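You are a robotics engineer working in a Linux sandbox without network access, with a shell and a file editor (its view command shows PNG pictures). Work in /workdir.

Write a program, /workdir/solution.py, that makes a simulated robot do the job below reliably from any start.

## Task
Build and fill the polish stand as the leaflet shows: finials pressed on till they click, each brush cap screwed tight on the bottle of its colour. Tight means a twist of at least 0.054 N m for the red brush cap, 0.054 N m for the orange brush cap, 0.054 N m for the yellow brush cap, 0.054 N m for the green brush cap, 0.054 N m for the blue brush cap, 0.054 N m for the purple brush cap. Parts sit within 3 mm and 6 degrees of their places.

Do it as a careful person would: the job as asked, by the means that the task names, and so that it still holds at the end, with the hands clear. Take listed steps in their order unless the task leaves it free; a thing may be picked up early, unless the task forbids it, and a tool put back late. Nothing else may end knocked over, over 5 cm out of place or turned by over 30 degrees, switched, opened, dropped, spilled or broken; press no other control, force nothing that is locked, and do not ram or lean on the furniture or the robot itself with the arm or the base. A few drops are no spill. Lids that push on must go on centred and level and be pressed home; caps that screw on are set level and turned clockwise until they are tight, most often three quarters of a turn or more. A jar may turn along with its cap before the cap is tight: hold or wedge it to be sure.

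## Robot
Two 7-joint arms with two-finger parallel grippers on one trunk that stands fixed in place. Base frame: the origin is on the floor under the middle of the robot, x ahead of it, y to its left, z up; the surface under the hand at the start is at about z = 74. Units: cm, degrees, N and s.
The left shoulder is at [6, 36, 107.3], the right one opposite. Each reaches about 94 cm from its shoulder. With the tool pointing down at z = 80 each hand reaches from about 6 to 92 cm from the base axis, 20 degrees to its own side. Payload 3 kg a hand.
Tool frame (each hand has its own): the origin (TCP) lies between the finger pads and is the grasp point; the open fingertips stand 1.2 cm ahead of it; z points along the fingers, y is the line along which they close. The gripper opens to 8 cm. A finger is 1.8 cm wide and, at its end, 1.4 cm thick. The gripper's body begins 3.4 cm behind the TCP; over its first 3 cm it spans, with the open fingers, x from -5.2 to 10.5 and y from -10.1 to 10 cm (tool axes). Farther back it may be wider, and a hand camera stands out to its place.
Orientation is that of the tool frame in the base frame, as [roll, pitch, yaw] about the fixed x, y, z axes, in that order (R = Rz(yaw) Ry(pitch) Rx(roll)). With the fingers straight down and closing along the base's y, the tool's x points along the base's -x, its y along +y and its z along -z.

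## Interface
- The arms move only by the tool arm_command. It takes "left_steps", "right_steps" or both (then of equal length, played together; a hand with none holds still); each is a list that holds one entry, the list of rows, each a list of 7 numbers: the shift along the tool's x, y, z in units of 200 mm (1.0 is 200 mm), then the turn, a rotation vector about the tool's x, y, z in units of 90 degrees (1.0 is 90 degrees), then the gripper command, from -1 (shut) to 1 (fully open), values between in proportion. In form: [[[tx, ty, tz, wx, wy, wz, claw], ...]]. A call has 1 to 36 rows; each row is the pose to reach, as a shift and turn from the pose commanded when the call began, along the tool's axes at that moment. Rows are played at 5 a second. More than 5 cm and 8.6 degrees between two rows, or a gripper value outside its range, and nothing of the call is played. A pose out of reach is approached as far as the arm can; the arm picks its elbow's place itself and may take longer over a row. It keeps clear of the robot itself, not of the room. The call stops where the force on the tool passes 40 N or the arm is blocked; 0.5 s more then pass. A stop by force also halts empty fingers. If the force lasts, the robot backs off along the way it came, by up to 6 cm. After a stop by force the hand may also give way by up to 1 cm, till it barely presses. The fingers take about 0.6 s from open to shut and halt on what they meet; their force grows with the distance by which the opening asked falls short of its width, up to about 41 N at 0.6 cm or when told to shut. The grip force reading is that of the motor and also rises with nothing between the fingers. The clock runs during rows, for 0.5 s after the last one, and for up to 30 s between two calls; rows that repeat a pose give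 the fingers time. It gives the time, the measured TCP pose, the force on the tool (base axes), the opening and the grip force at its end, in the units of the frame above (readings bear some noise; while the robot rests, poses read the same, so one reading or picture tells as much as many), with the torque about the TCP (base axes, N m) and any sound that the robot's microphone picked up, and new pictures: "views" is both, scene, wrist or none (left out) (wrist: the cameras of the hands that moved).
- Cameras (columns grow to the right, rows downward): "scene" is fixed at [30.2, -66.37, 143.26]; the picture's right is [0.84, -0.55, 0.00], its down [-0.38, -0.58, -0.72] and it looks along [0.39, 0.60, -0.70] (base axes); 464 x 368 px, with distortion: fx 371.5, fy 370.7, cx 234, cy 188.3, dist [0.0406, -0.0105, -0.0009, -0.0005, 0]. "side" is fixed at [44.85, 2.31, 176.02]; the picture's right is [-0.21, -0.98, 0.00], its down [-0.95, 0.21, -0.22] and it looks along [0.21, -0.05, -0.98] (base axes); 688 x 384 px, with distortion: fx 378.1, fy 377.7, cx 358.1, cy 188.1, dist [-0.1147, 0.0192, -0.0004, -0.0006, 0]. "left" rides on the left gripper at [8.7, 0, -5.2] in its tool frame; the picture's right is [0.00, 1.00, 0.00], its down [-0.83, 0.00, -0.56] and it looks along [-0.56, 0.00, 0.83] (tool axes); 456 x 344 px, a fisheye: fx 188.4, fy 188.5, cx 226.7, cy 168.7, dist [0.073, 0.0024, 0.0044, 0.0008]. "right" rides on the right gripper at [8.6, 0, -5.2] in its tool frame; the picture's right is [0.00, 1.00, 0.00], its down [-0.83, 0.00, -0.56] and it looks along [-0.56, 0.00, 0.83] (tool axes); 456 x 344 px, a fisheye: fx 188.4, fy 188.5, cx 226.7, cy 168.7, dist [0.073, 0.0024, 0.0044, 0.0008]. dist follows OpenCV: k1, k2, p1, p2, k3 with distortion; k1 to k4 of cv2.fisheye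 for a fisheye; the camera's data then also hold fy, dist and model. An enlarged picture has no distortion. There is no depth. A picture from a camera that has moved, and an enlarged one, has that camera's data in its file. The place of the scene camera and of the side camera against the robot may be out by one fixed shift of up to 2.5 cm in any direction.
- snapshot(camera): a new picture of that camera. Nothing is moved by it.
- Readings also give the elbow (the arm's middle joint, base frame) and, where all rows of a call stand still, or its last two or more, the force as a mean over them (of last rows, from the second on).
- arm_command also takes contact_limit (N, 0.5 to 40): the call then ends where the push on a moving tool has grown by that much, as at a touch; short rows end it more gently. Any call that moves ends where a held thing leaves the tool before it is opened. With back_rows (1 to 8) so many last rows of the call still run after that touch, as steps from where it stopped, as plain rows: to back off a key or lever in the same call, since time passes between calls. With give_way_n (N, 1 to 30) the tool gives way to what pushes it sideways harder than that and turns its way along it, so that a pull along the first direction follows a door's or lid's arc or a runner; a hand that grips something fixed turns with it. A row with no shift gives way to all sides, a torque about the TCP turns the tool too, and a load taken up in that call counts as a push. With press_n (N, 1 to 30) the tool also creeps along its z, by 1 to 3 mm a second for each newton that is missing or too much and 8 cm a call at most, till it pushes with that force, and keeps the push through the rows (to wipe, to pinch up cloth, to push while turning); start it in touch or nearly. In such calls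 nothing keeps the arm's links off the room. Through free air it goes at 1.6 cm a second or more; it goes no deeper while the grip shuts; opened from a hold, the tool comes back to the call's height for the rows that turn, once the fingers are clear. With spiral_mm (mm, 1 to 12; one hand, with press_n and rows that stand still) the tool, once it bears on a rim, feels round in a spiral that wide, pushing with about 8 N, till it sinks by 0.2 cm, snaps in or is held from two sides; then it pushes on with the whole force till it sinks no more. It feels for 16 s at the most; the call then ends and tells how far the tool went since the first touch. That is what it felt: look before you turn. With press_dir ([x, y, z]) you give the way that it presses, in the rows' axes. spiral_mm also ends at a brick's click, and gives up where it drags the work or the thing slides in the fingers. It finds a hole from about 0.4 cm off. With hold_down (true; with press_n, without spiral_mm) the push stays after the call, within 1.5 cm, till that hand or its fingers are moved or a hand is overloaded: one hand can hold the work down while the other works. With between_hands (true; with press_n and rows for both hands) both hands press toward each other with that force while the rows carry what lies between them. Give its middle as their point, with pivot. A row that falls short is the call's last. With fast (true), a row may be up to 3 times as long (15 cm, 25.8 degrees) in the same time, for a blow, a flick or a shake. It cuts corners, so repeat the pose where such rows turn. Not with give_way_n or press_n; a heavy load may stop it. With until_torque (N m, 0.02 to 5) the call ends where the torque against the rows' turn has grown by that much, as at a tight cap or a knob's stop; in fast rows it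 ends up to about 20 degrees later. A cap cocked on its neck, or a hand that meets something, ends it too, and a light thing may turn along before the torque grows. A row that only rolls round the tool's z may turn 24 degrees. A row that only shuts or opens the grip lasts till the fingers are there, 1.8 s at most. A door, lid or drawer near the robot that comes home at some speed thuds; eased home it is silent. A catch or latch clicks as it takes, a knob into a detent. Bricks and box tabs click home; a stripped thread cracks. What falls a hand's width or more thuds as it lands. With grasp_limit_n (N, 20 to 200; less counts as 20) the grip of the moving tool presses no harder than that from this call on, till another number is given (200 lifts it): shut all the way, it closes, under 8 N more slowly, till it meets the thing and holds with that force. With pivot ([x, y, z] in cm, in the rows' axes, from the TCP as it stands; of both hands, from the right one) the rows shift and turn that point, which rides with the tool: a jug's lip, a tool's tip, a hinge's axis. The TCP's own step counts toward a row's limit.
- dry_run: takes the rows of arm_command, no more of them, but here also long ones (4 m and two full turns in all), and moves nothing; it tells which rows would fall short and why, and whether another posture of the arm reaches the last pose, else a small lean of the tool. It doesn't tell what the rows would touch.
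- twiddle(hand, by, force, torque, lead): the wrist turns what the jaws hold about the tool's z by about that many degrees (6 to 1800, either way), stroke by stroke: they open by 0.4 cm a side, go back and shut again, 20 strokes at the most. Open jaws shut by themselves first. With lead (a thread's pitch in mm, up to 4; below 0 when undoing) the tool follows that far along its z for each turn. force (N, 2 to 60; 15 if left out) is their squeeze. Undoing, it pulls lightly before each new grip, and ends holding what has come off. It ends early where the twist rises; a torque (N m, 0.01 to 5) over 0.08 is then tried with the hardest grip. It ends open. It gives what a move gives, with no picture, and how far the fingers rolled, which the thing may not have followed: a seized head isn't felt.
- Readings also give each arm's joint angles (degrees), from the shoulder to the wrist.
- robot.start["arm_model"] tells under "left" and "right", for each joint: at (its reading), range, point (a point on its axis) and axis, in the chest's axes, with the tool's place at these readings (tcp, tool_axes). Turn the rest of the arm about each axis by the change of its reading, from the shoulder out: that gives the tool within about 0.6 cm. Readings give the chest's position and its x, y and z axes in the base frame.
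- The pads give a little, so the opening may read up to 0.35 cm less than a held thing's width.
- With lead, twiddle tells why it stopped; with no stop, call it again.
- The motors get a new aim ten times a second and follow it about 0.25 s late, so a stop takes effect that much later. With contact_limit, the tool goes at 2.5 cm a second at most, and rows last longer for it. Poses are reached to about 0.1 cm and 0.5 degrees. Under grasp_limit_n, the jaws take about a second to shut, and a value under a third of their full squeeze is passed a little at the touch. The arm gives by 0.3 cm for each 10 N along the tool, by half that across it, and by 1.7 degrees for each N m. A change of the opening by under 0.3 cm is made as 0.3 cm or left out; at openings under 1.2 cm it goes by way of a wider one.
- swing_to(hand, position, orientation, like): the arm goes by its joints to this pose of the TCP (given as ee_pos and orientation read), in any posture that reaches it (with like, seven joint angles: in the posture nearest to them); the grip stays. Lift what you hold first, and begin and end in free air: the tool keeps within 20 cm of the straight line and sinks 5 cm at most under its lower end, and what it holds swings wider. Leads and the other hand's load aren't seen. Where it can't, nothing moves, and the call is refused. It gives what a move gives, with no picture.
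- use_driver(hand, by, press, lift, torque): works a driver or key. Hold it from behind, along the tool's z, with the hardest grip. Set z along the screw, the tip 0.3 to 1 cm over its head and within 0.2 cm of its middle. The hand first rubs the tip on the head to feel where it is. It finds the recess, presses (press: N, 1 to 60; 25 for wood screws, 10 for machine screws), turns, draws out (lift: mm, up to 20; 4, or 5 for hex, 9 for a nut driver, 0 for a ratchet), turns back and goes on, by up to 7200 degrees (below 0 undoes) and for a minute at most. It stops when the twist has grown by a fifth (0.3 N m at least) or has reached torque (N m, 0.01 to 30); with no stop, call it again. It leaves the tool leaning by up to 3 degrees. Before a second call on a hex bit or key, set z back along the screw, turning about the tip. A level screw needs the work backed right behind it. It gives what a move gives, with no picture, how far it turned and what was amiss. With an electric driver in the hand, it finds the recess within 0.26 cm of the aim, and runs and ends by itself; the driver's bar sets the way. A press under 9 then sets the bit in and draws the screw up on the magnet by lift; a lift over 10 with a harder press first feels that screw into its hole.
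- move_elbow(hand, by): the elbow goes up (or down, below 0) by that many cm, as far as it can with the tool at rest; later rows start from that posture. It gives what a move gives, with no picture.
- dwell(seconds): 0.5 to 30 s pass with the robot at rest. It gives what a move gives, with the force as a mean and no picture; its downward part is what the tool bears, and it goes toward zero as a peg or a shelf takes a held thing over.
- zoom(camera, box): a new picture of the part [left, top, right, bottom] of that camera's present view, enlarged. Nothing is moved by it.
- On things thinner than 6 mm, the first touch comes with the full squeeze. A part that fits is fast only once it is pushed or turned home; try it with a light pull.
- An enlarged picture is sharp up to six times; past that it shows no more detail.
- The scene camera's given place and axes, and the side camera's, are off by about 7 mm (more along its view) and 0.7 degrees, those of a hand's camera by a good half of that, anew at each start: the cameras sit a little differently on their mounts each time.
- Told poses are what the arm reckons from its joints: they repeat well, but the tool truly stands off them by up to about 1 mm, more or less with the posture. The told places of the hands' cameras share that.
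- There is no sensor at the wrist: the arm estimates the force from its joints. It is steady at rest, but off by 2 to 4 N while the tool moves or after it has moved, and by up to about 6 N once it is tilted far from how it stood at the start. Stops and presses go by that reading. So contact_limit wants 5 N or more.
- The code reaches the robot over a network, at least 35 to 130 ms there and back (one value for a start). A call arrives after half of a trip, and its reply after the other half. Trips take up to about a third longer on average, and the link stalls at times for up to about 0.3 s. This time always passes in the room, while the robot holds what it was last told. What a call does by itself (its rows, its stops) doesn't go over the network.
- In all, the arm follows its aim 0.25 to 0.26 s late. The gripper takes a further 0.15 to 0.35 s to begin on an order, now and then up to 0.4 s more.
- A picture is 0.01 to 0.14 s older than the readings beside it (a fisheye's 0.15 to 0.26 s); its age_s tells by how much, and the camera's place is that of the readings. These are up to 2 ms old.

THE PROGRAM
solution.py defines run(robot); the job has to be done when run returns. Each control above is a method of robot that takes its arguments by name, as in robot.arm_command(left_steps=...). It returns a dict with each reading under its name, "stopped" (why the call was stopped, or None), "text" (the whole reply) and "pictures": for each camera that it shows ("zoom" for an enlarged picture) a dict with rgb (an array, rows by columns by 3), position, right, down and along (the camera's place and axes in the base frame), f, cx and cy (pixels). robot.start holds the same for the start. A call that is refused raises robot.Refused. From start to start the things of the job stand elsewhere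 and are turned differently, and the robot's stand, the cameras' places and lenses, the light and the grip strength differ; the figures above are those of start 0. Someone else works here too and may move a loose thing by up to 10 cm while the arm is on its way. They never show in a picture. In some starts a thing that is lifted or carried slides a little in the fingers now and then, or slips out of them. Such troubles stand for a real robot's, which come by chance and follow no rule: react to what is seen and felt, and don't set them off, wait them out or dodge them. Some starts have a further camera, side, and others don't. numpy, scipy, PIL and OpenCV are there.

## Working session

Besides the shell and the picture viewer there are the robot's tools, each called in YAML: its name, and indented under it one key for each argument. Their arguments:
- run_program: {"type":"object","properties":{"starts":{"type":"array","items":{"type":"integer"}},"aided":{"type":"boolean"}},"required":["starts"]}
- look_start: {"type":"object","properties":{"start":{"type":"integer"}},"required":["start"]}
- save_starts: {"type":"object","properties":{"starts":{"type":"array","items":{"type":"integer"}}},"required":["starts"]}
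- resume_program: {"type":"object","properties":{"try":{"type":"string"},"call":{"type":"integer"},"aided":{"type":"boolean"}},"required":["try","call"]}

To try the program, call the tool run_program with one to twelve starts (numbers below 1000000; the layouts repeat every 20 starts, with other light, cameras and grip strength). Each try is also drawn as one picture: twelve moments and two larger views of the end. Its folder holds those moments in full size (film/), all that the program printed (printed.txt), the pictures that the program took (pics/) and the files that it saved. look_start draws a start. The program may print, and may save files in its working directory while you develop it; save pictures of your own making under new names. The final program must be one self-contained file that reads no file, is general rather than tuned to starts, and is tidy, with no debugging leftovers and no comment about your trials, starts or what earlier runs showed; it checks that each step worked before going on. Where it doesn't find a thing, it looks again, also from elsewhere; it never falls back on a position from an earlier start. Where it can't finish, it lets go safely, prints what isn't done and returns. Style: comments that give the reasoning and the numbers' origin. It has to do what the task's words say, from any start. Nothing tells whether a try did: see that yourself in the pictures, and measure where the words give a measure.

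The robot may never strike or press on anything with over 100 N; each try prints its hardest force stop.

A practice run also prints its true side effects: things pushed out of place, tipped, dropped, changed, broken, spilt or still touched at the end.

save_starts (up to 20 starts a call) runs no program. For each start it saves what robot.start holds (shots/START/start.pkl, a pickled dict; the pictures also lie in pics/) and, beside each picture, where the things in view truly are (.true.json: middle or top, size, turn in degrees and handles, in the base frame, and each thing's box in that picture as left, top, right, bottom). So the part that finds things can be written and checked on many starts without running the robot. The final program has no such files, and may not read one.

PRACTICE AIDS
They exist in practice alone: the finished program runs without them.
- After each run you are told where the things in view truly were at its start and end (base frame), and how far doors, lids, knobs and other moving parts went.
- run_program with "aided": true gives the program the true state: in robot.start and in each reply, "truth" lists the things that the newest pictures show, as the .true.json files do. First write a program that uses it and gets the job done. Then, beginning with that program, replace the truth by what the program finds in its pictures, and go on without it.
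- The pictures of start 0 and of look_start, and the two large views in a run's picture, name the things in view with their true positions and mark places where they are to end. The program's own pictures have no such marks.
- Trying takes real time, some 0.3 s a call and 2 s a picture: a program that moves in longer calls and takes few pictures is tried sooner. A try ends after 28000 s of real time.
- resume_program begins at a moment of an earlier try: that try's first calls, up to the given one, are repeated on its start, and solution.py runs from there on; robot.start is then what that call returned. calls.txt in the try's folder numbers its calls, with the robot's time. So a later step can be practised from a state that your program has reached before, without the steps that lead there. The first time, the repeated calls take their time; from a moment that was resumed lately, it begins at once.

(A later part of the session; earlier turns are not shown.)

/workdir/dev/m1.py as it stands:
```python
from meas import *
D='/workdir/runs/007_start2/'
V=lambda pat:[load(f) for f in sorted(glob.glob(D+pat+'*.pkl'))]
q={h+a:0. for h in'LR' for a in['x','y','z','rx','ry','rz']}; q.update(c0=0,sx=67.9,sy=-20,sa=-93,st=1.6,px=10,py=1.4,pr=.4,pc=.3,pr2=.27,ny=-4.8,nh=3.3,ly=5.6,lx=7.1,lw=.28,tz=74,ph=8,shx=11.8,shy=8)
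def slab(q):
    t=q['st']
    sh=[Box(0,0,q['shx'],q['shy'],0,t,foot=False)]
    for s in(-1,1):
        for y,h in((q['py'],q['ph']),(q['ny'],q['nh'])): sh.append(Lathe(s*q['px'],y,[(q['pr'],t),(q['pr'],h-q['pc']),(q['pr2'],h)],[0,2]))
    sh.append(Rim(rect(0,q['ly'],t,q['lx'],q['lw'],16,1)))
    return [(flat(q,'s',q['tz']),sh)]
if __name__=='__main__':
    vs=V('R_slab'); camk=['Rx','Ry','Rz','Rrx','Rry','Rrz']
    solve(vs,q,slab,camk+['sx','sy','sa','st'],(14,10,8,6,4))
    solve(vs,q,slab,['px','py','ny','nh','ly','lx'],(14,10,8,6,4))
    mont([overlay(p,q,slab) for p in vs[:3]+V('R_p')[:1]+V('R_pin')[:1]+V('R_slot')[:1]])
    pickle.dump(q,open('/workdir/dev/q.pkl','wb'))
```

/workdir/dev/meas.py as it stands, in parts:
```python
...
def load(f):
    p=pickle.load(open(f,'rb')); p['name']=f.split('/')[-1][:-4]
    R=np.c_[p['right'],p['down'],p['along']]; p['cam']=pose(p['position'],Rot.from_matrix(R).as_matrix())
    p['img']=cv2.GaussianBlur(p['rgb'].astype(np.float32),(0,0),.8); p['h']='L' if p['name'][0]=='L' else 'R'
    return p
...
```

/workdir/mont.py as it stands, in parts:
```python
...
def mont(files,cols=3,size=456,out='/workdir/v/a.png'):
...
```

```bash
cd /workdir; ls; ls dev; ls runs; cat dev/base0.py
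```

```text
dev
mont.py
pics
reach.py
runs
shots
solution.py
start0
tr.py
v
base0.py
e1.py
e2.py
e3.py
e4.py
e5.py
m1.py
m2.py
m3.py
m4.py
meas.py
q.pkl
q2.pkl
q3.pkl
002_start2
003_start2
004_start2
005_start2
006_start2
007_start2
008_start20
008_start21
009_start40
009_start41
009_start42
009_start43
009_start44
009_start45
009_start46
009_start47
009_start48
009_start49
010_start50
010_start51
010_start52
010_start53
010_start54
010_start55
010_start56
010_start57
010_start58
010_start59
import math, pickle, json
import cv2, numpy as np
from scipy.spatial.transform import Rotation as Rot

def pose(p, R):
    T=np.eye(4); T[:3,:3]=R; T[:3,3]=p; return T
def inv(T):
    return pose(-T[:3,:3].T@T[:3,3], T[:3,:3].T)
def rot(axis,deg): return Rot.from_euler(axis,deg,degrees=True).as_matrix()
DOWN=np.diag([-1.,1,-1])
def down(yaw=0,tilt=0,roll=0):
    "tilt>0: fingers point away from the camera side (ahead)"
    return rot('z',yaw)@rot('y',-tilt)@rot('x',roll)@DOWN
class Bot:
    def __init__(s,robot):
        s.r=robot; s.last=robot.start; s.claw={'left':1.,'right':1.}; s.n=0; s.log=[]; s.cmd={h:s.T(h) for h in s.claw}
    def T(s,h):
        return pose(s.last[h+'_ee_pos'],Rot.from_euler('xyz',s.last[h+'_orientation'],degrees=True).as_matrix())
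    def call(s,name,**k):
        r=getattr(s.r,name)(**k)
        if 'left_ee_pos' in r and 'right_ee_pos' in r: s.last=r
        else: s.last={**s.last,**r}
        return r
    def go(s,h,T,step=4.,turn=8.,hold=1,claw=None,**k):
        if claw is not None: s.claw[h]=claw
        D=inv(s.cmd[h])@T; t=D[:3,3]; w=Rot.from_matrix(D[:3,:3]).as_rotvec(degrees=True)
        n=max(1,int(math.ceil(max(np.linalg.norm(t)/step,np.linalg.norm(w)/turn))))
        assert n+hold<=36
        rows=[[*(t*f/20),*(w*f/90),s.claw[h]] for f in [min(1,(i+1)/n) for i in range(n+hold)]]
        r=s.call('arm_command',**{h+'_steps':[[[float(x) for x in q] for q in rows]]},**k)
        if r['stopped']: print('STOP',r['stopped']); s.cmd[h]=s.T(h)
        elif np.linalg.norm(s.T(h)[:3,3]-T[:3,3])>.4 and 'short' in r['text']: print('SHORT',T[:3,3],r['text'][:300]); s.cmd[h]=s.T(h)
        else: s.cmd[h]=T
        if np.linalg.norm(s.T(h)[:3,3]-T[:3,3])>.4: print('OFF',T[:3,3],s.T(h)[:3,3],[l for l in r['text'].split('\n') if not l.startswith(('left_','right_','chest'))])
        return r
    def shot(s,name,h,box=None):
        if box is not None:
            H,W=s.r.start['pictures'][h]['rgb'].shape[:2]; box=list(np.clip(box,0,[W,H,W,H]))
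        r=s.r.zoom(camera=h,box=[float(b) for b in box]) if box is not None else s.r.snapshot(camera=h)
        p=r['pictures']['zoom' if box is not None else h]
        p=dict(p); p['tool']=s.T(h) if h in s.claw else None; p['last']={k:v for k,v in s.last.items() if k not in('pictures','arm_model')}; p['box']=box
        pickle.dump(p,open(name+'.pkl','wb')); cv2.imwrite(name+'.png',p['rgb'][:,:,::-1])
        return p
def project(p,X):
    X=np.atleast_2d(X); A=np.array([p['right'],p['down'],p['along']]); c=(X-p['position'])@A.T
    if p.get('model')=='fisheye':
        r=np.hypot(c[:,0],c[:,1])+1e-12; th=np.arctan2(r,c[:,2]); k=p['dist']
        d=th*(1+k[0]*th**2+k[1]*th**4+k[2]*th**6+k[3]*th**8); x,y=c[:,0]*d/r,c[:,1]*d/r
    else:
        x,y=c[:,0]/c[:,2],c[:,1]/c[:,2]
        if p.get('model')=='radial':
            k=p['dist']; r2=x*x+y*y; g=1+k[0]*r2+k[1]*r2**2
            x,y=x*g+2*k[2]*x*y+k[3]*(r2+2*x*x),y*g+k[2]*(r2+2*y*y)+2*k[3]*x*y
    return np.c_[p['f']*x+p['cx'],p.get('fy',p['f'])*y+p['cy']]

def aim(tgt,dist,yaw,tilt):
    R=down(yaw,tilt); along=R@np.array([-.56,0,.83]); cam=np.array(tgt)-along*dist
    return pose(cam-R@np.array([8.7,0,-5.2]),R)
def cbox(half): return [226.7-half,168.7-half,226.7+half,168.7+half]
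```

```bash
cd /workdir; cat dev/meas.py; cat dev/e5.py; cat tr.py; cat mont.py
```

```text
import sys,glob,pickle,math
import numpy as np, cv2
from scipy.spatial.transform import Rotation as Rot
sys.path.insert(0,'/workdir'); sys.path.insert(0,'/workdir/dev')
from base0 import pose,inv,rot
from mont import mont
def ap(T,P): return P@T[:3,:3].T+T[:3,3]
def seg(a,b,n):
    a,b=np.array(a,float),np.array(b,float); f=(np.arange(n)+.5)/n*.9+.05
    return a+np.outer(f,b-a),np.tile((b-a)/np.linalg.norm(b-a),(n,1))
def cat(L): return tuple(np.vstack(x) for x in zip(*L))
def circ(x,y,z,r,n=20):
    a=np.arange(n)*2*np.pi/n
    return np.c_[x+r*np.cos(a),y+r*np.sin(a),np.full(n,z)],np.c_[-np.sin(a),np.cos(a),0*a]
def rect(x,y,z,hx,hy,nx=8,ny=8):
    c=[(x-hx,y-hy,z),(x+hx,y-hy,z),(x+hx,y+hy,z),(x-hx,y+hy,z)]
    return cat([seg(c[i],c[(i+1)%4],ny if i%2 else nx) for i in range(4)])
class Box:
    def __init__(s,x,y,hx,hy,z0,z1,n=(20,10,3),foot=True):
        s.N=np.vstack([np.eye(3),-np.eye(3)]); s.d=np.array([x+hx,y+hy,z1,-x+hx,-y+hy,-z0])
        L=[rect(x,y,z1,hx,hy,*n[:2])]+([rect(x,y,z0,hx,hy,*n[:2])] if foot else [])+[seg((x+a*hx,y+b*hy,z0),(x+a*hx,y+b*hy,z1),n[2]) for a in(-1,1) for b in(-1,1)]
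        s.E=cat(L)
    def edges(s,eye): return s.E
class Lathe:
    def __init__(s,x,y,prof,rings,n=6):
        s.x,s.y,s.prof,s.rings,s.n=x,y,prof,rings,n
        a=np.arange(24)*np.pi/12; N=[[0,0,1],[0,0,-1]]; d=[prof[-1][1],-prof[0][1]]
        for (r0,z0),(r1,z1) in zip(prof,prof[1:]):
            l=math.hypot(r1-r0,z1-z0); nr,nz=(z1-z0)/l,(r0-r1)/l
            for t in a: N.append([nr*math.cos(t),nr*math.sin(t),nz]); d.append(N[-1][0]*x+N[-1][1]*y+nr*r0*.99+nz*z0)
        s.N,s.d=np.array(N),np.array(d)
    def edges(s,eye):
        L=[circ(s.x,s.y,s.prof[i][1],s.prof[i][0]) for i in s.rings]
        (r,z0),(_,z1)=s.prof[:2]; v=eye[:2]-[s.x,s.y]; a=math.atan2(v[1],v[0]); b=math.acos(min(1,r/np.linalg.norm(v)))
        for t in (a-b,a+b):
            p=(s.x+r*math.cos(t),s.y+r*math.sin(t)); L.append(seg((*p,z0),(*p,z1),s.n))
        return cat(L)
class Rim:
    N=None
    def __init__(s,E): s.E=E
    def edges(s,eye): return s.E
def blocked(sh,eye,P,m=.015):
    a=sh.N@eye-(sh.d-m); b=(P-eye)@sh.N.T
    with np.errstate(all='ignore'): t=-a/b
    tin=np.where(b<0,t,-1).max(1); tout=np.where(b>0,t,2).min(1)
    return (tin<tout)&(tin<1)&(tout>0)
def fingers(gap=8): return [Box(0,s*(gap/2+.8),1.2,1.1,-1.4,1.5) for s in(-1,1)]+[Box(0,s*(gap/2+1.8),1.3,1.3,-4,-1) for s in(-1,1)]+[Box(0,0,3.2,10,-9,-3.2)]
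def load(f):
    p=pickle.load(open(f,'rb')); p['name']=f.split('/')[-1][:-4]
    R=np.c_[p['right'],p['down'],p['along']]; p['cam']=pose(p['position'],Rot.from_matrix(R).as_matrix())
    p['img']=cv2.GaussianBlur(p['rgb'].astype(np.float32),(0,0),.8); p['h']='L' if p['name'][0]=='L' else 'R'
    return p
def cam(p,q):
    h=p['h']; M=np.array([8.7,0,-5.2]); R=Rot.from_rotvec([q[h+'r'+a] for a in'xyz'],degrees=True).as_matrix()
    E=pose(M-R@M+[q[h+a] for a in'xyz'],R)
    return p['tool']@E@inv(p['tool'])@p['cam']
def proj(p,C,X,q):
    c=ap(inv(C),X); return c[:,:2]/c[:,2:]*p['f']+[p['cx']+q['c0'],p['cy']+q['c0']]
def allpts(p,q,scene):
    C=cam(p,q); eye=C[:3,3]; L=[]
    for T,shapes in scene(q):
        e=ap(inv(T),eye)
        for sh in shapes:
            P,t=sh.edges(e); L.append((ap(T,P),t@T[:3,:3].T))
    return C,*cat(L)
def match(p,q,scene,R):
    C,P,t=allpts(p,q,scene); eye=C[:3,3]
    u=proj(p,C,P,q); d=proj(p,C,P+t*.01,q)-u; d/=np.linalg.norm(d,axis=1,keepdims=True)+1e-12; n=np.c_[-d[:,1],d[:,0]]
    ok=(u>6).all(1)&(u<449).all(1)&(ap(inv(C),P)[:,2]>1)
    for T,shapes in scene(q)+[(p['tool'],fingers())]:
        for sh in shapes:
            if sh.N is not None: ok&=~blocked(sh,ap(inv(T),eye),ap(inv(T),P))
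    idx=np.flatnonzero(ok); u,d,n=u[idx],d[idx],n[idx]
    if not len(idx): return idx,u,n,np.zeros(0),np.zeros(0)
    s=np.arange(-R-1.5,R+1.6,.5); prof=0
    for k in(-2,-1,0,1,2):
        g=(u[:,None]+n[:,None]*s[None,:,None]+d[:,None]*k).astype(np.float32)
        prof=prof+cv2.remap(p['img'],g[...,0],g[...,1],cv2.INTER_LINEAR,borderMode=cv2.BORDER_REPLICATE)/5
    G=np.linalg.norm(prof[:,4:]-prof[:,:-4],axis=2); s=s[2:-2]
    pk=(G[:,1:-1]>=G[:,:-2])&(G[:,1:-1]>G[:,2:])&(G[:,1:-1]>5)
    sc=pk*np.sqrt(G[:,1:-1])*np.exp(-.5*(s[1:-1]/(R*.7))**2); j=sc.argmax(1)+1; i=np.arange(len(j))
    a,b,c=G[i,j-1],G[i,j],G[i,j+1]; off=s[j]+.25*(a-c)/np.minimum(a-2*b+c,-1e-6)
    w=(sc.max(1)>0)*np.minimum(b/15,1)
    return idx,u+n*np.where(w>0,off,0)[:,None],n,w,off
def solve(views,q,scene,free,radii=(10,6,4,3,2,2,2),verbose=True):
    for R in radii:
        M=[match(p,q,scene,R) for p in views]
        def res(q):
            o=[]
            for p,(idx,m,n,w,_) in zip(views,M):
                C,P,_=allpts(p,q,scene); o.append(((proj(p,C,P[idx],q)-m)*n).sum(1))
            return np.concatenate(o)
        w0=np.concatenate([m[3] for m in M]); r=res(q)
        J=np.array([(res({**q,k:q[k]+1e-3})-r)/1e-3 for k in free]).T; dx=np.zeros(len(free))
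        for it in range(6):
            w=w0/(1+((r+J@dx)/(R*.25))**2); H=J.T@(J*w[:,None])+np.eye(len(free))*1; dx=-np.linalg.solve(H,J.T@(w*r))
        for k,v in zip(free,dx): q[k]+=v
        r=r+J@dx
    sd=np.sqrt(np.diag(np.linalg.inv(H)))*.5
    if verbose: print('med',np.median(abs(r[w0>0])).round(3),' '.join(f'{k}={q[k]:.3f}({s:.3f})' for k,s in zip(free,sd)))
    return q
def overlay(p,q,scene,R=2,z=1):
    C,P,t=allpts(p,q,scene); idx,m,n,w,off=match(p,q,scene,R); u=proj(p,C,P[idx],q)
    im=cv2.resize(np.clip(p['rgb'][:,:,::-1]*(130/np.median(p['rgb'])*.8),0,255).astype(np.uint8),None,fx=z,fy=z)
    for a,ww,o in zip(u,w,off): cv2.circle(im,tuple(np.round(((a+.5)*z-.5)*16).astype(int)),14,(0,255,0) if ww>0 and abs(o)<1 else (0,0,255),-1,cv2.LINE_AA,4)
    return im
def flat(q,k,z=74): return pose([q[k+'x'],q[k+'y'],z],rot('z',q[k+'a']))
def run(robot):
    b=Bot(robot)
    def zoomdir(h,ang,half):
        th=math.radians(ang); v=168.7+188.4*th*(1+.073*th*th); return [226.7-half,v-half,226.7+half,v+half]
    def camat(p,yaw,tilt):
        R=down(yaw,tilt); return pose(np.array(p)-R@np.array([8.7,0,-5.2]),R)
    b.go('left',camat([50,42,112],0,-8))
    for k,y in enumerate((-50,-24)):
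        b.go('right',camat([49,y,112],0,0),hold=2); p=b.shot(f'R_s{k}','right',[112,14,342,250])
    tr={t['name']:t for t in robot.start['truth']}
    s=np.array(tr['marble slab']['centre']); s[2]=77
    for k,(dist,yaw,tilt,half) in enumerate([(24,0,0,100),(26,85,-5,90),(28,-85,-25,85),(36,20,15,70),(25,0,-30,95)]):
        T=aim(s,dist,yaw,tilt); b.go('right',T,hold=2); b.shot(f'R_c{k}','right',cbox(half))
    b.go('right',camat([45,-55,112],0,-8))
    for k,y in enumerate((28,2)):
        b.go('left',camat([49,y,112],0,0),hold=2); b.shot(f'L_s{k}','left',[112,14,342,250])
    s=np.mean([t['centre'] for n,t in tr.items() if 'bottle' in n],0)
    for k,(dist,yaw,tilt,half) in enumerate([(24,0,0,100),(27,-100,-5,90),(28,70,-25,85),(36,-20,15,70),(25,0,-30,95)]):
        T=aim(s,dist,yaw,tilt); b.go('left',T,hold=2); b.shot(f'L_c{k}','left',cbox(half))
    json.dump(robot.start['truth'],open('truth.json','w'))
import json,glob,pickle
def truth(i):
    T=[]
    for f in sorted(glob.glob(f'shots/{i}/pics/*.true.json')):
        for t in json.load(open(f))['things']:
            t=dict(t); t.pop('box',None)
            if t not in T: T.append(t)
    return T
if __name__=='__main__':
    from collections import defaultdict
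    D=defaultdict(list)
    for i in range(20):
        for t in truth(i): D[t['name']].append((i,t))
    for n,L in D.items():
        print(n,len(L),set(tuple(t['size']) for i,t in L),set(tuple(t['foot_top_z']) for i,t in L))
        print('   ',' '.join(f"{i}:({t['centre'][0]:.0f},{t['centre'][1]:.0f},{t['yaw']:.0f})" for i,t in L))
    for i in range(20):
        s=pickle.load(open(f'shots/{i}/start.pkl','rb'))
        print(i,s['left_ee_pos'],s['right_ee_pos'],s['chest position'],{c:(p['rgb'].shape[:2],round(p['f'])) for c,p in s['pictures'].items()},s['pictures']['scene']['position'])
import sys,cv2,numpy as np
def mont(files,cols=3,size=456,out='/workdir/v/a.png'):
    ims=[]
    for f in files:
        im=cv2.imread(f) if isinstance(f,str) else f
        s=size/max(im.shape[:2]); im=cv2.resize(im,None,fx=s,fy=s,interpolation=cv2.INTER_AREA if s<1 else cv2.INTER_CUBIC)
        ims.append(im)
    H=max(i.shape[0] for i in ims); W=max(i.shape[1] for i in ims)
    ims=[cv2.copyMakeBorder(i,0,H-i.shape[0],0,W-i.shape[1],0) for i in ims]
    while len(ims)%cols: ims.append(np.zeros_like(ims[0]))
    cv2.imwrite(out,np.vstack([np.hstack(ims[i:i+cols]) for i in range(0,len(ims),cols)]))
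if __name__=='__main__':
    mont(sys.argv[3:],int(sys.argv[1]),int(sys.argv[2]))
```

```bash
cd /workdir; python3 mont.py 4 456 runs/009_start40/{R_s0,R_s1,L_s1,L_s0}.png runs/009_start41/{R_s0,R_s1,L_s1,L_s0}.png runs/009_start43/{R_s0,R_s1,L_s1,L_s0}.png; cat dev/m4.py; ls runs/007_start2
```

```text
from m1 import *
q=pickle.load(open('/workdir/dev/q2.pkl','rb'))
q.update(kx=74.25,ky=11.3,ka=-88,kh=3.6,khx=12.6,khy=2,cr=.9,ct=7.0,cs=4.2,cb=.4,gx=81.3,gy=2.8,ga=-89,gh=3,ghx=8,ghy=2,sh=16.9,sw=7,stt=.2)
def rack(q):
    h=q['kh']; return [(flat(q,'k'),[Box(0,0,q['khx'],q['khy'],0,h)]+[Lathe((i-2.5)*q['cs'],0,[(q['cr'],h),(q['cr'],q['ct']-.1),(q['cr']-.07,q['ct'])],[0,2]) for i in range(6)])]
def sign(q):
    return [(flat(q,'g'),[Box(0,0,q['ghx'],q['ghy'],0,q['gh']),Box(0,0,q['sw'],q['stt'],q['gh'],q['sh'],(10,1,10))])]
both=lambda q:rack(q)+sign(q)
vs=V('L_rack')+V('L_sign')
solve(vs,q,both,['kx','ky','ka','kh','khx','khy','ct','gx','gy','ga','gh','ghx','ghy'],(12,10,8,6,4,3))
solve(vs+V('L_cap'),q,both,['kx','ky','ka','kh','khx','khy','ct','gx','gy','ga','gh','ghx','ghy','cr','cs','sh','sw'],(6,4,3,3,2))
ims=[overlay(p,q,both) for p in (vs[1],vs[4],V('L_cap')[1])]
# leaflet corners by hand from one view + edge fit
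p=V('R_leaf')[0]; C=cam(p,q)
def ray(p,u): d=cam(p,q)[:3,:3]@np.array([(u[0]-p['cx'])/p['f'],(u[1]-p['cy'])/p['f'],1]); return cam(p,q)[:3,3],d
pts=[]
for u in((57,158),(344,110)):
    o,d=ray(p,u); pts.append(o+d*(74.3-o[2])/d[2])
m=(pts[0]+pts[1])/2; e=pts[0]-pts[1]; print(pts,np.linalg.norm(e))
q.update(ex=m[0],ey=m[1],ea=np.degrees(np.arctan2(e[1],e[0])),ew=np.linalg.norm(e)/2,el=32,et=45)
def leaf(q): return [(flat(q,'e',74.3)@pose([0,0,0],rot('x',q['et'])),[Rim(rect(0,q['el']/2,0,q['ew'],q['el']/2,20,20))])]
best=None
for et in range(30,75,3):
  for el in range(24,42,1):
    q.update(et=et,el=el); s=0
    for p in V('R_leaf') if best is None else LV:
        idx,m_,n,w,off=match(p,q,leaf,3); s+=(w*(abs(off)<2)).sum()
    LV=V('R_leaf') if best is None else LV
    if best is None or s>best[0]: best=(s,et,el)
q.update(et=best[1],el=best[2]); solve(LV,q,leaf,['ex','ey','ea','ew','el','et'],(6,4,3,2))
ims+=[overlay(p,q,leaf) for p in LV]
mont(ims)
pickle.dump(q,open('/workdir/dev/q3.pkl','wb'))
# hand outline: rectify the scene zooms onto the tool's planes
out=[]
for n,ax,off in(('hy',0,0),('hx2',1,0)):
    p=pickle.load(open(f'/workdir/runs/005_start2/{n}.pkl','rb')); L=p['last']; T=pose(L['right_ee_pos'],Rot.from_euler('xyz',L['right_orientation'],degrees=True).as_matrix())
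    a,z=np.meshgrid(np.arange(-14,14,.04),np.arange(-24,4,.04)); X=np.zeros(a.shape+(3,)); X[...,ax]=a; X[...,2]=z
    c=(ap(T,X.reshape(-1,3))-p['position'])@np.array([p['right'],p['down'],p['along']]).T; u=(c[:,:2]/c[:,2:]*p['f']+[p['cx'],p['cy']]).reshape(a.shape+(2,)).astype(np.float32)
    im=cv2.remap(p['rgb'][:,:,::-1].copy(),u[...,0],u[...,1],cv2.INTER_CUBIC)
    for k in range(0,28,2):
        cv2.line(im,(k*25,0),(k*25,700),(0,255,255) if k==14 else (0,150,0),1); cv2.line(im,(0,k*25),(700,k*25),(0,255,255) if k==24 else (0,150,0),1)
    out.append(im)
cv2.imwrite('/workdir/v/b.png',np.hstack(out))
L_all36.pkl
L_all36.png
L_all37.pkl
L_all37.png
L_all38.pkl
L_all38.png
L_bot29.pkl
L_bot29.png
L_bot30.pkl
L_bot30.png
L_bot31.pkl
L_bot31.png
L_bot32.pkl
L_bot32.png
L_bot33.pkl
L_bot33.png
L_bot34.pkl
L_bot34.png
L_bot35.pkl
L_bot35.png
L_cap42.pkl
L_cap42.png
L_cap43.pkl
L_cap43.png
L_rack39.pkl
L_rack39.png
L_rack40.pkl
L_rack40.png
L_rack41.pkl
L_rack41.png
L_sign44.pkl
L_sign44.png
L_sign45.pkl
L_sign45.png
L_sign46.pkl
L_sign46.png
R_bae23.pkl
R_bae23.png
R_bae24.pkl
R_bae24.png
R_bae25.pkl
R_bae25.png
R_bar20.pkl
R_bar20.png
R_bar21.pkl
R_bar21.png
R_bar22.pkl
R_bar22.png
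R_fin14.pkl
R_fin14.png
R_fin15.pkl
R_fin15.png
R_fin16.pkl
R_fin16.png
R_leaf26.pkl
R_leaf26.png
R_leaf27.pkl
R_leaf27.png
R_leaf28.pkl
R_leaf28.png
R_pin10.pkl
R_pin10.png
R_pin11.pkl
R_pin11.png
R_post07.pkl
R_post07.png
R_post08.pkl
R_post08.png
R_post09.pkl
R_post09.png
R_rie19.pkl
R_rie19.png
R_ris17.pkl
R_ris17.png
R_ris18.pkl
R_ris18.png
R_slab00.pkl
R_slab00.png
R_slab01.pkl
R_slab01.png
R_slab02.pkl
R_slab02.png
R_slab03.pkl
R_slab03.png
R_slab04.pkl
R_slab04.png
R_slab05.pkl
R_slab05.png
R_slab06.pkl
R_slab06.png
R_slot12.pkl
R_slot12.png
R_slot13.pkl
R_slot13.png
calls.txt
film
film.png
pics
printed.txt
solution.py
tip.pkl
tip.png
```

View /workdir/v/a.png

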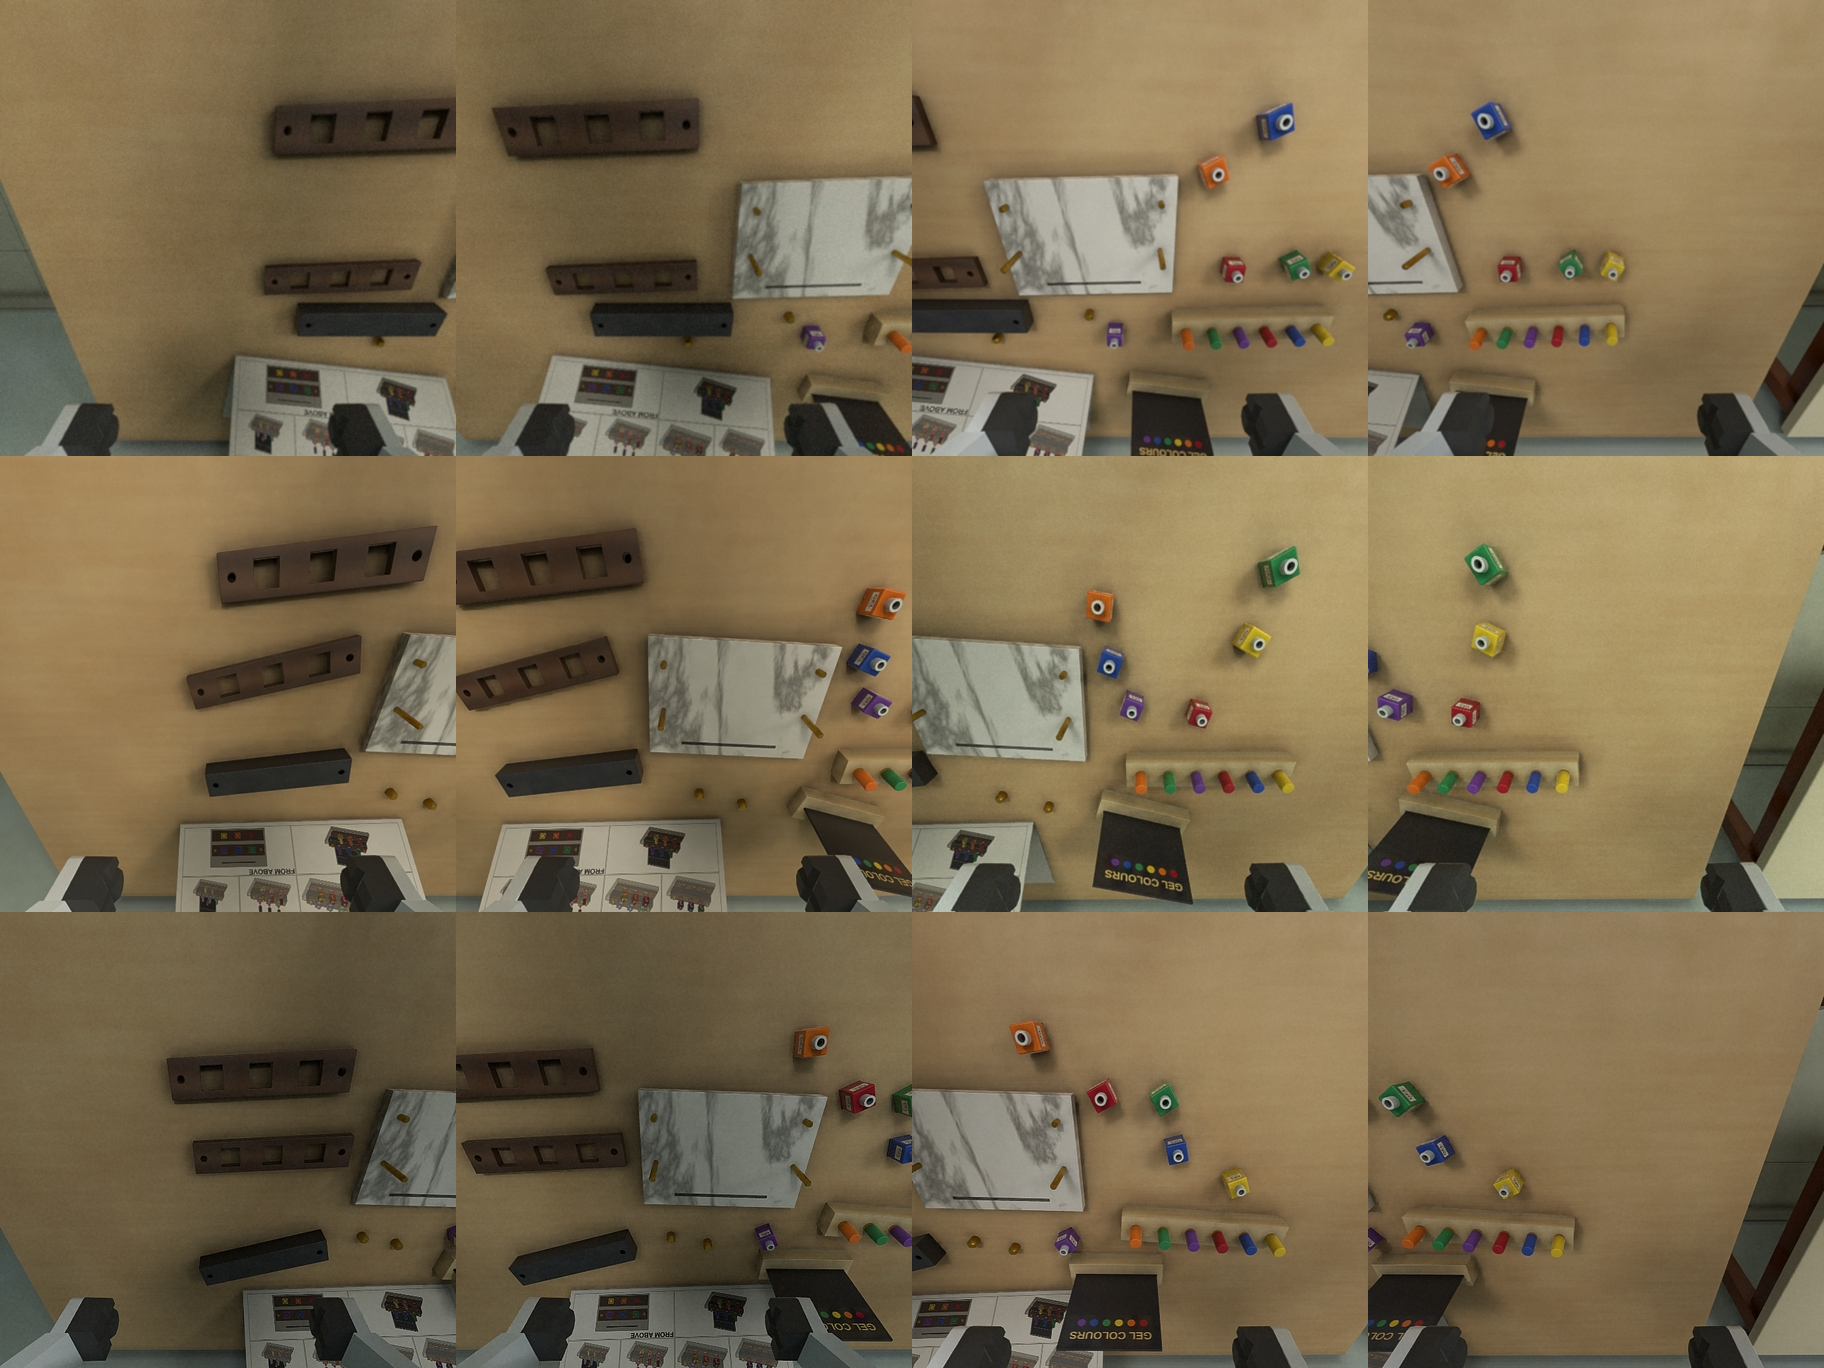

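View /workdir/start0/pics/000_scene.png

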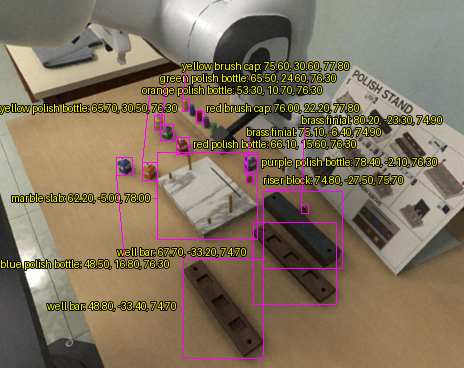

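```bash
cd /workdir; R=runs/007_start2; python3 mont.py 4 456 $R/{R_fin14,R_fin16,L_bot32,L_bot34,L_cap42,L_cap43,R_bae23,R_rie19,R_post08,R_slot12,L_sign45,R_leaf27}.png
cat > dev/lf.py <<'E'
import sys,glob,pickle,cv2,numpy as np
sys.path.insert(0,'/workdir/dev'); sys.path.insert(0,'/workdir')
from base0 import *
from mont import mont
ims=[]
for d in sorted(glob.glob('/workdir/runs/0[01][90]_start[45]?'),key=lambda s:s[-2:]):
    best=None
    for n in('R_s0','R_s1'):
        p=pickle.load(open(f'{d}/{n}.pkl','rb')); im=p['rgb'].astype(float); im=im/np.median(im.reshape(-1,3),0)*[170,135,90]
        ims.append(np.clip(im[330:456,100:456][::-1,::-1,::-1],0,255).astype(np.uint8)) if n=='R_s0' else None
mont(ims,4,456,'/workdir/v/b.png')
E
python3 dev/lf.py
```

```text
(no output)
```

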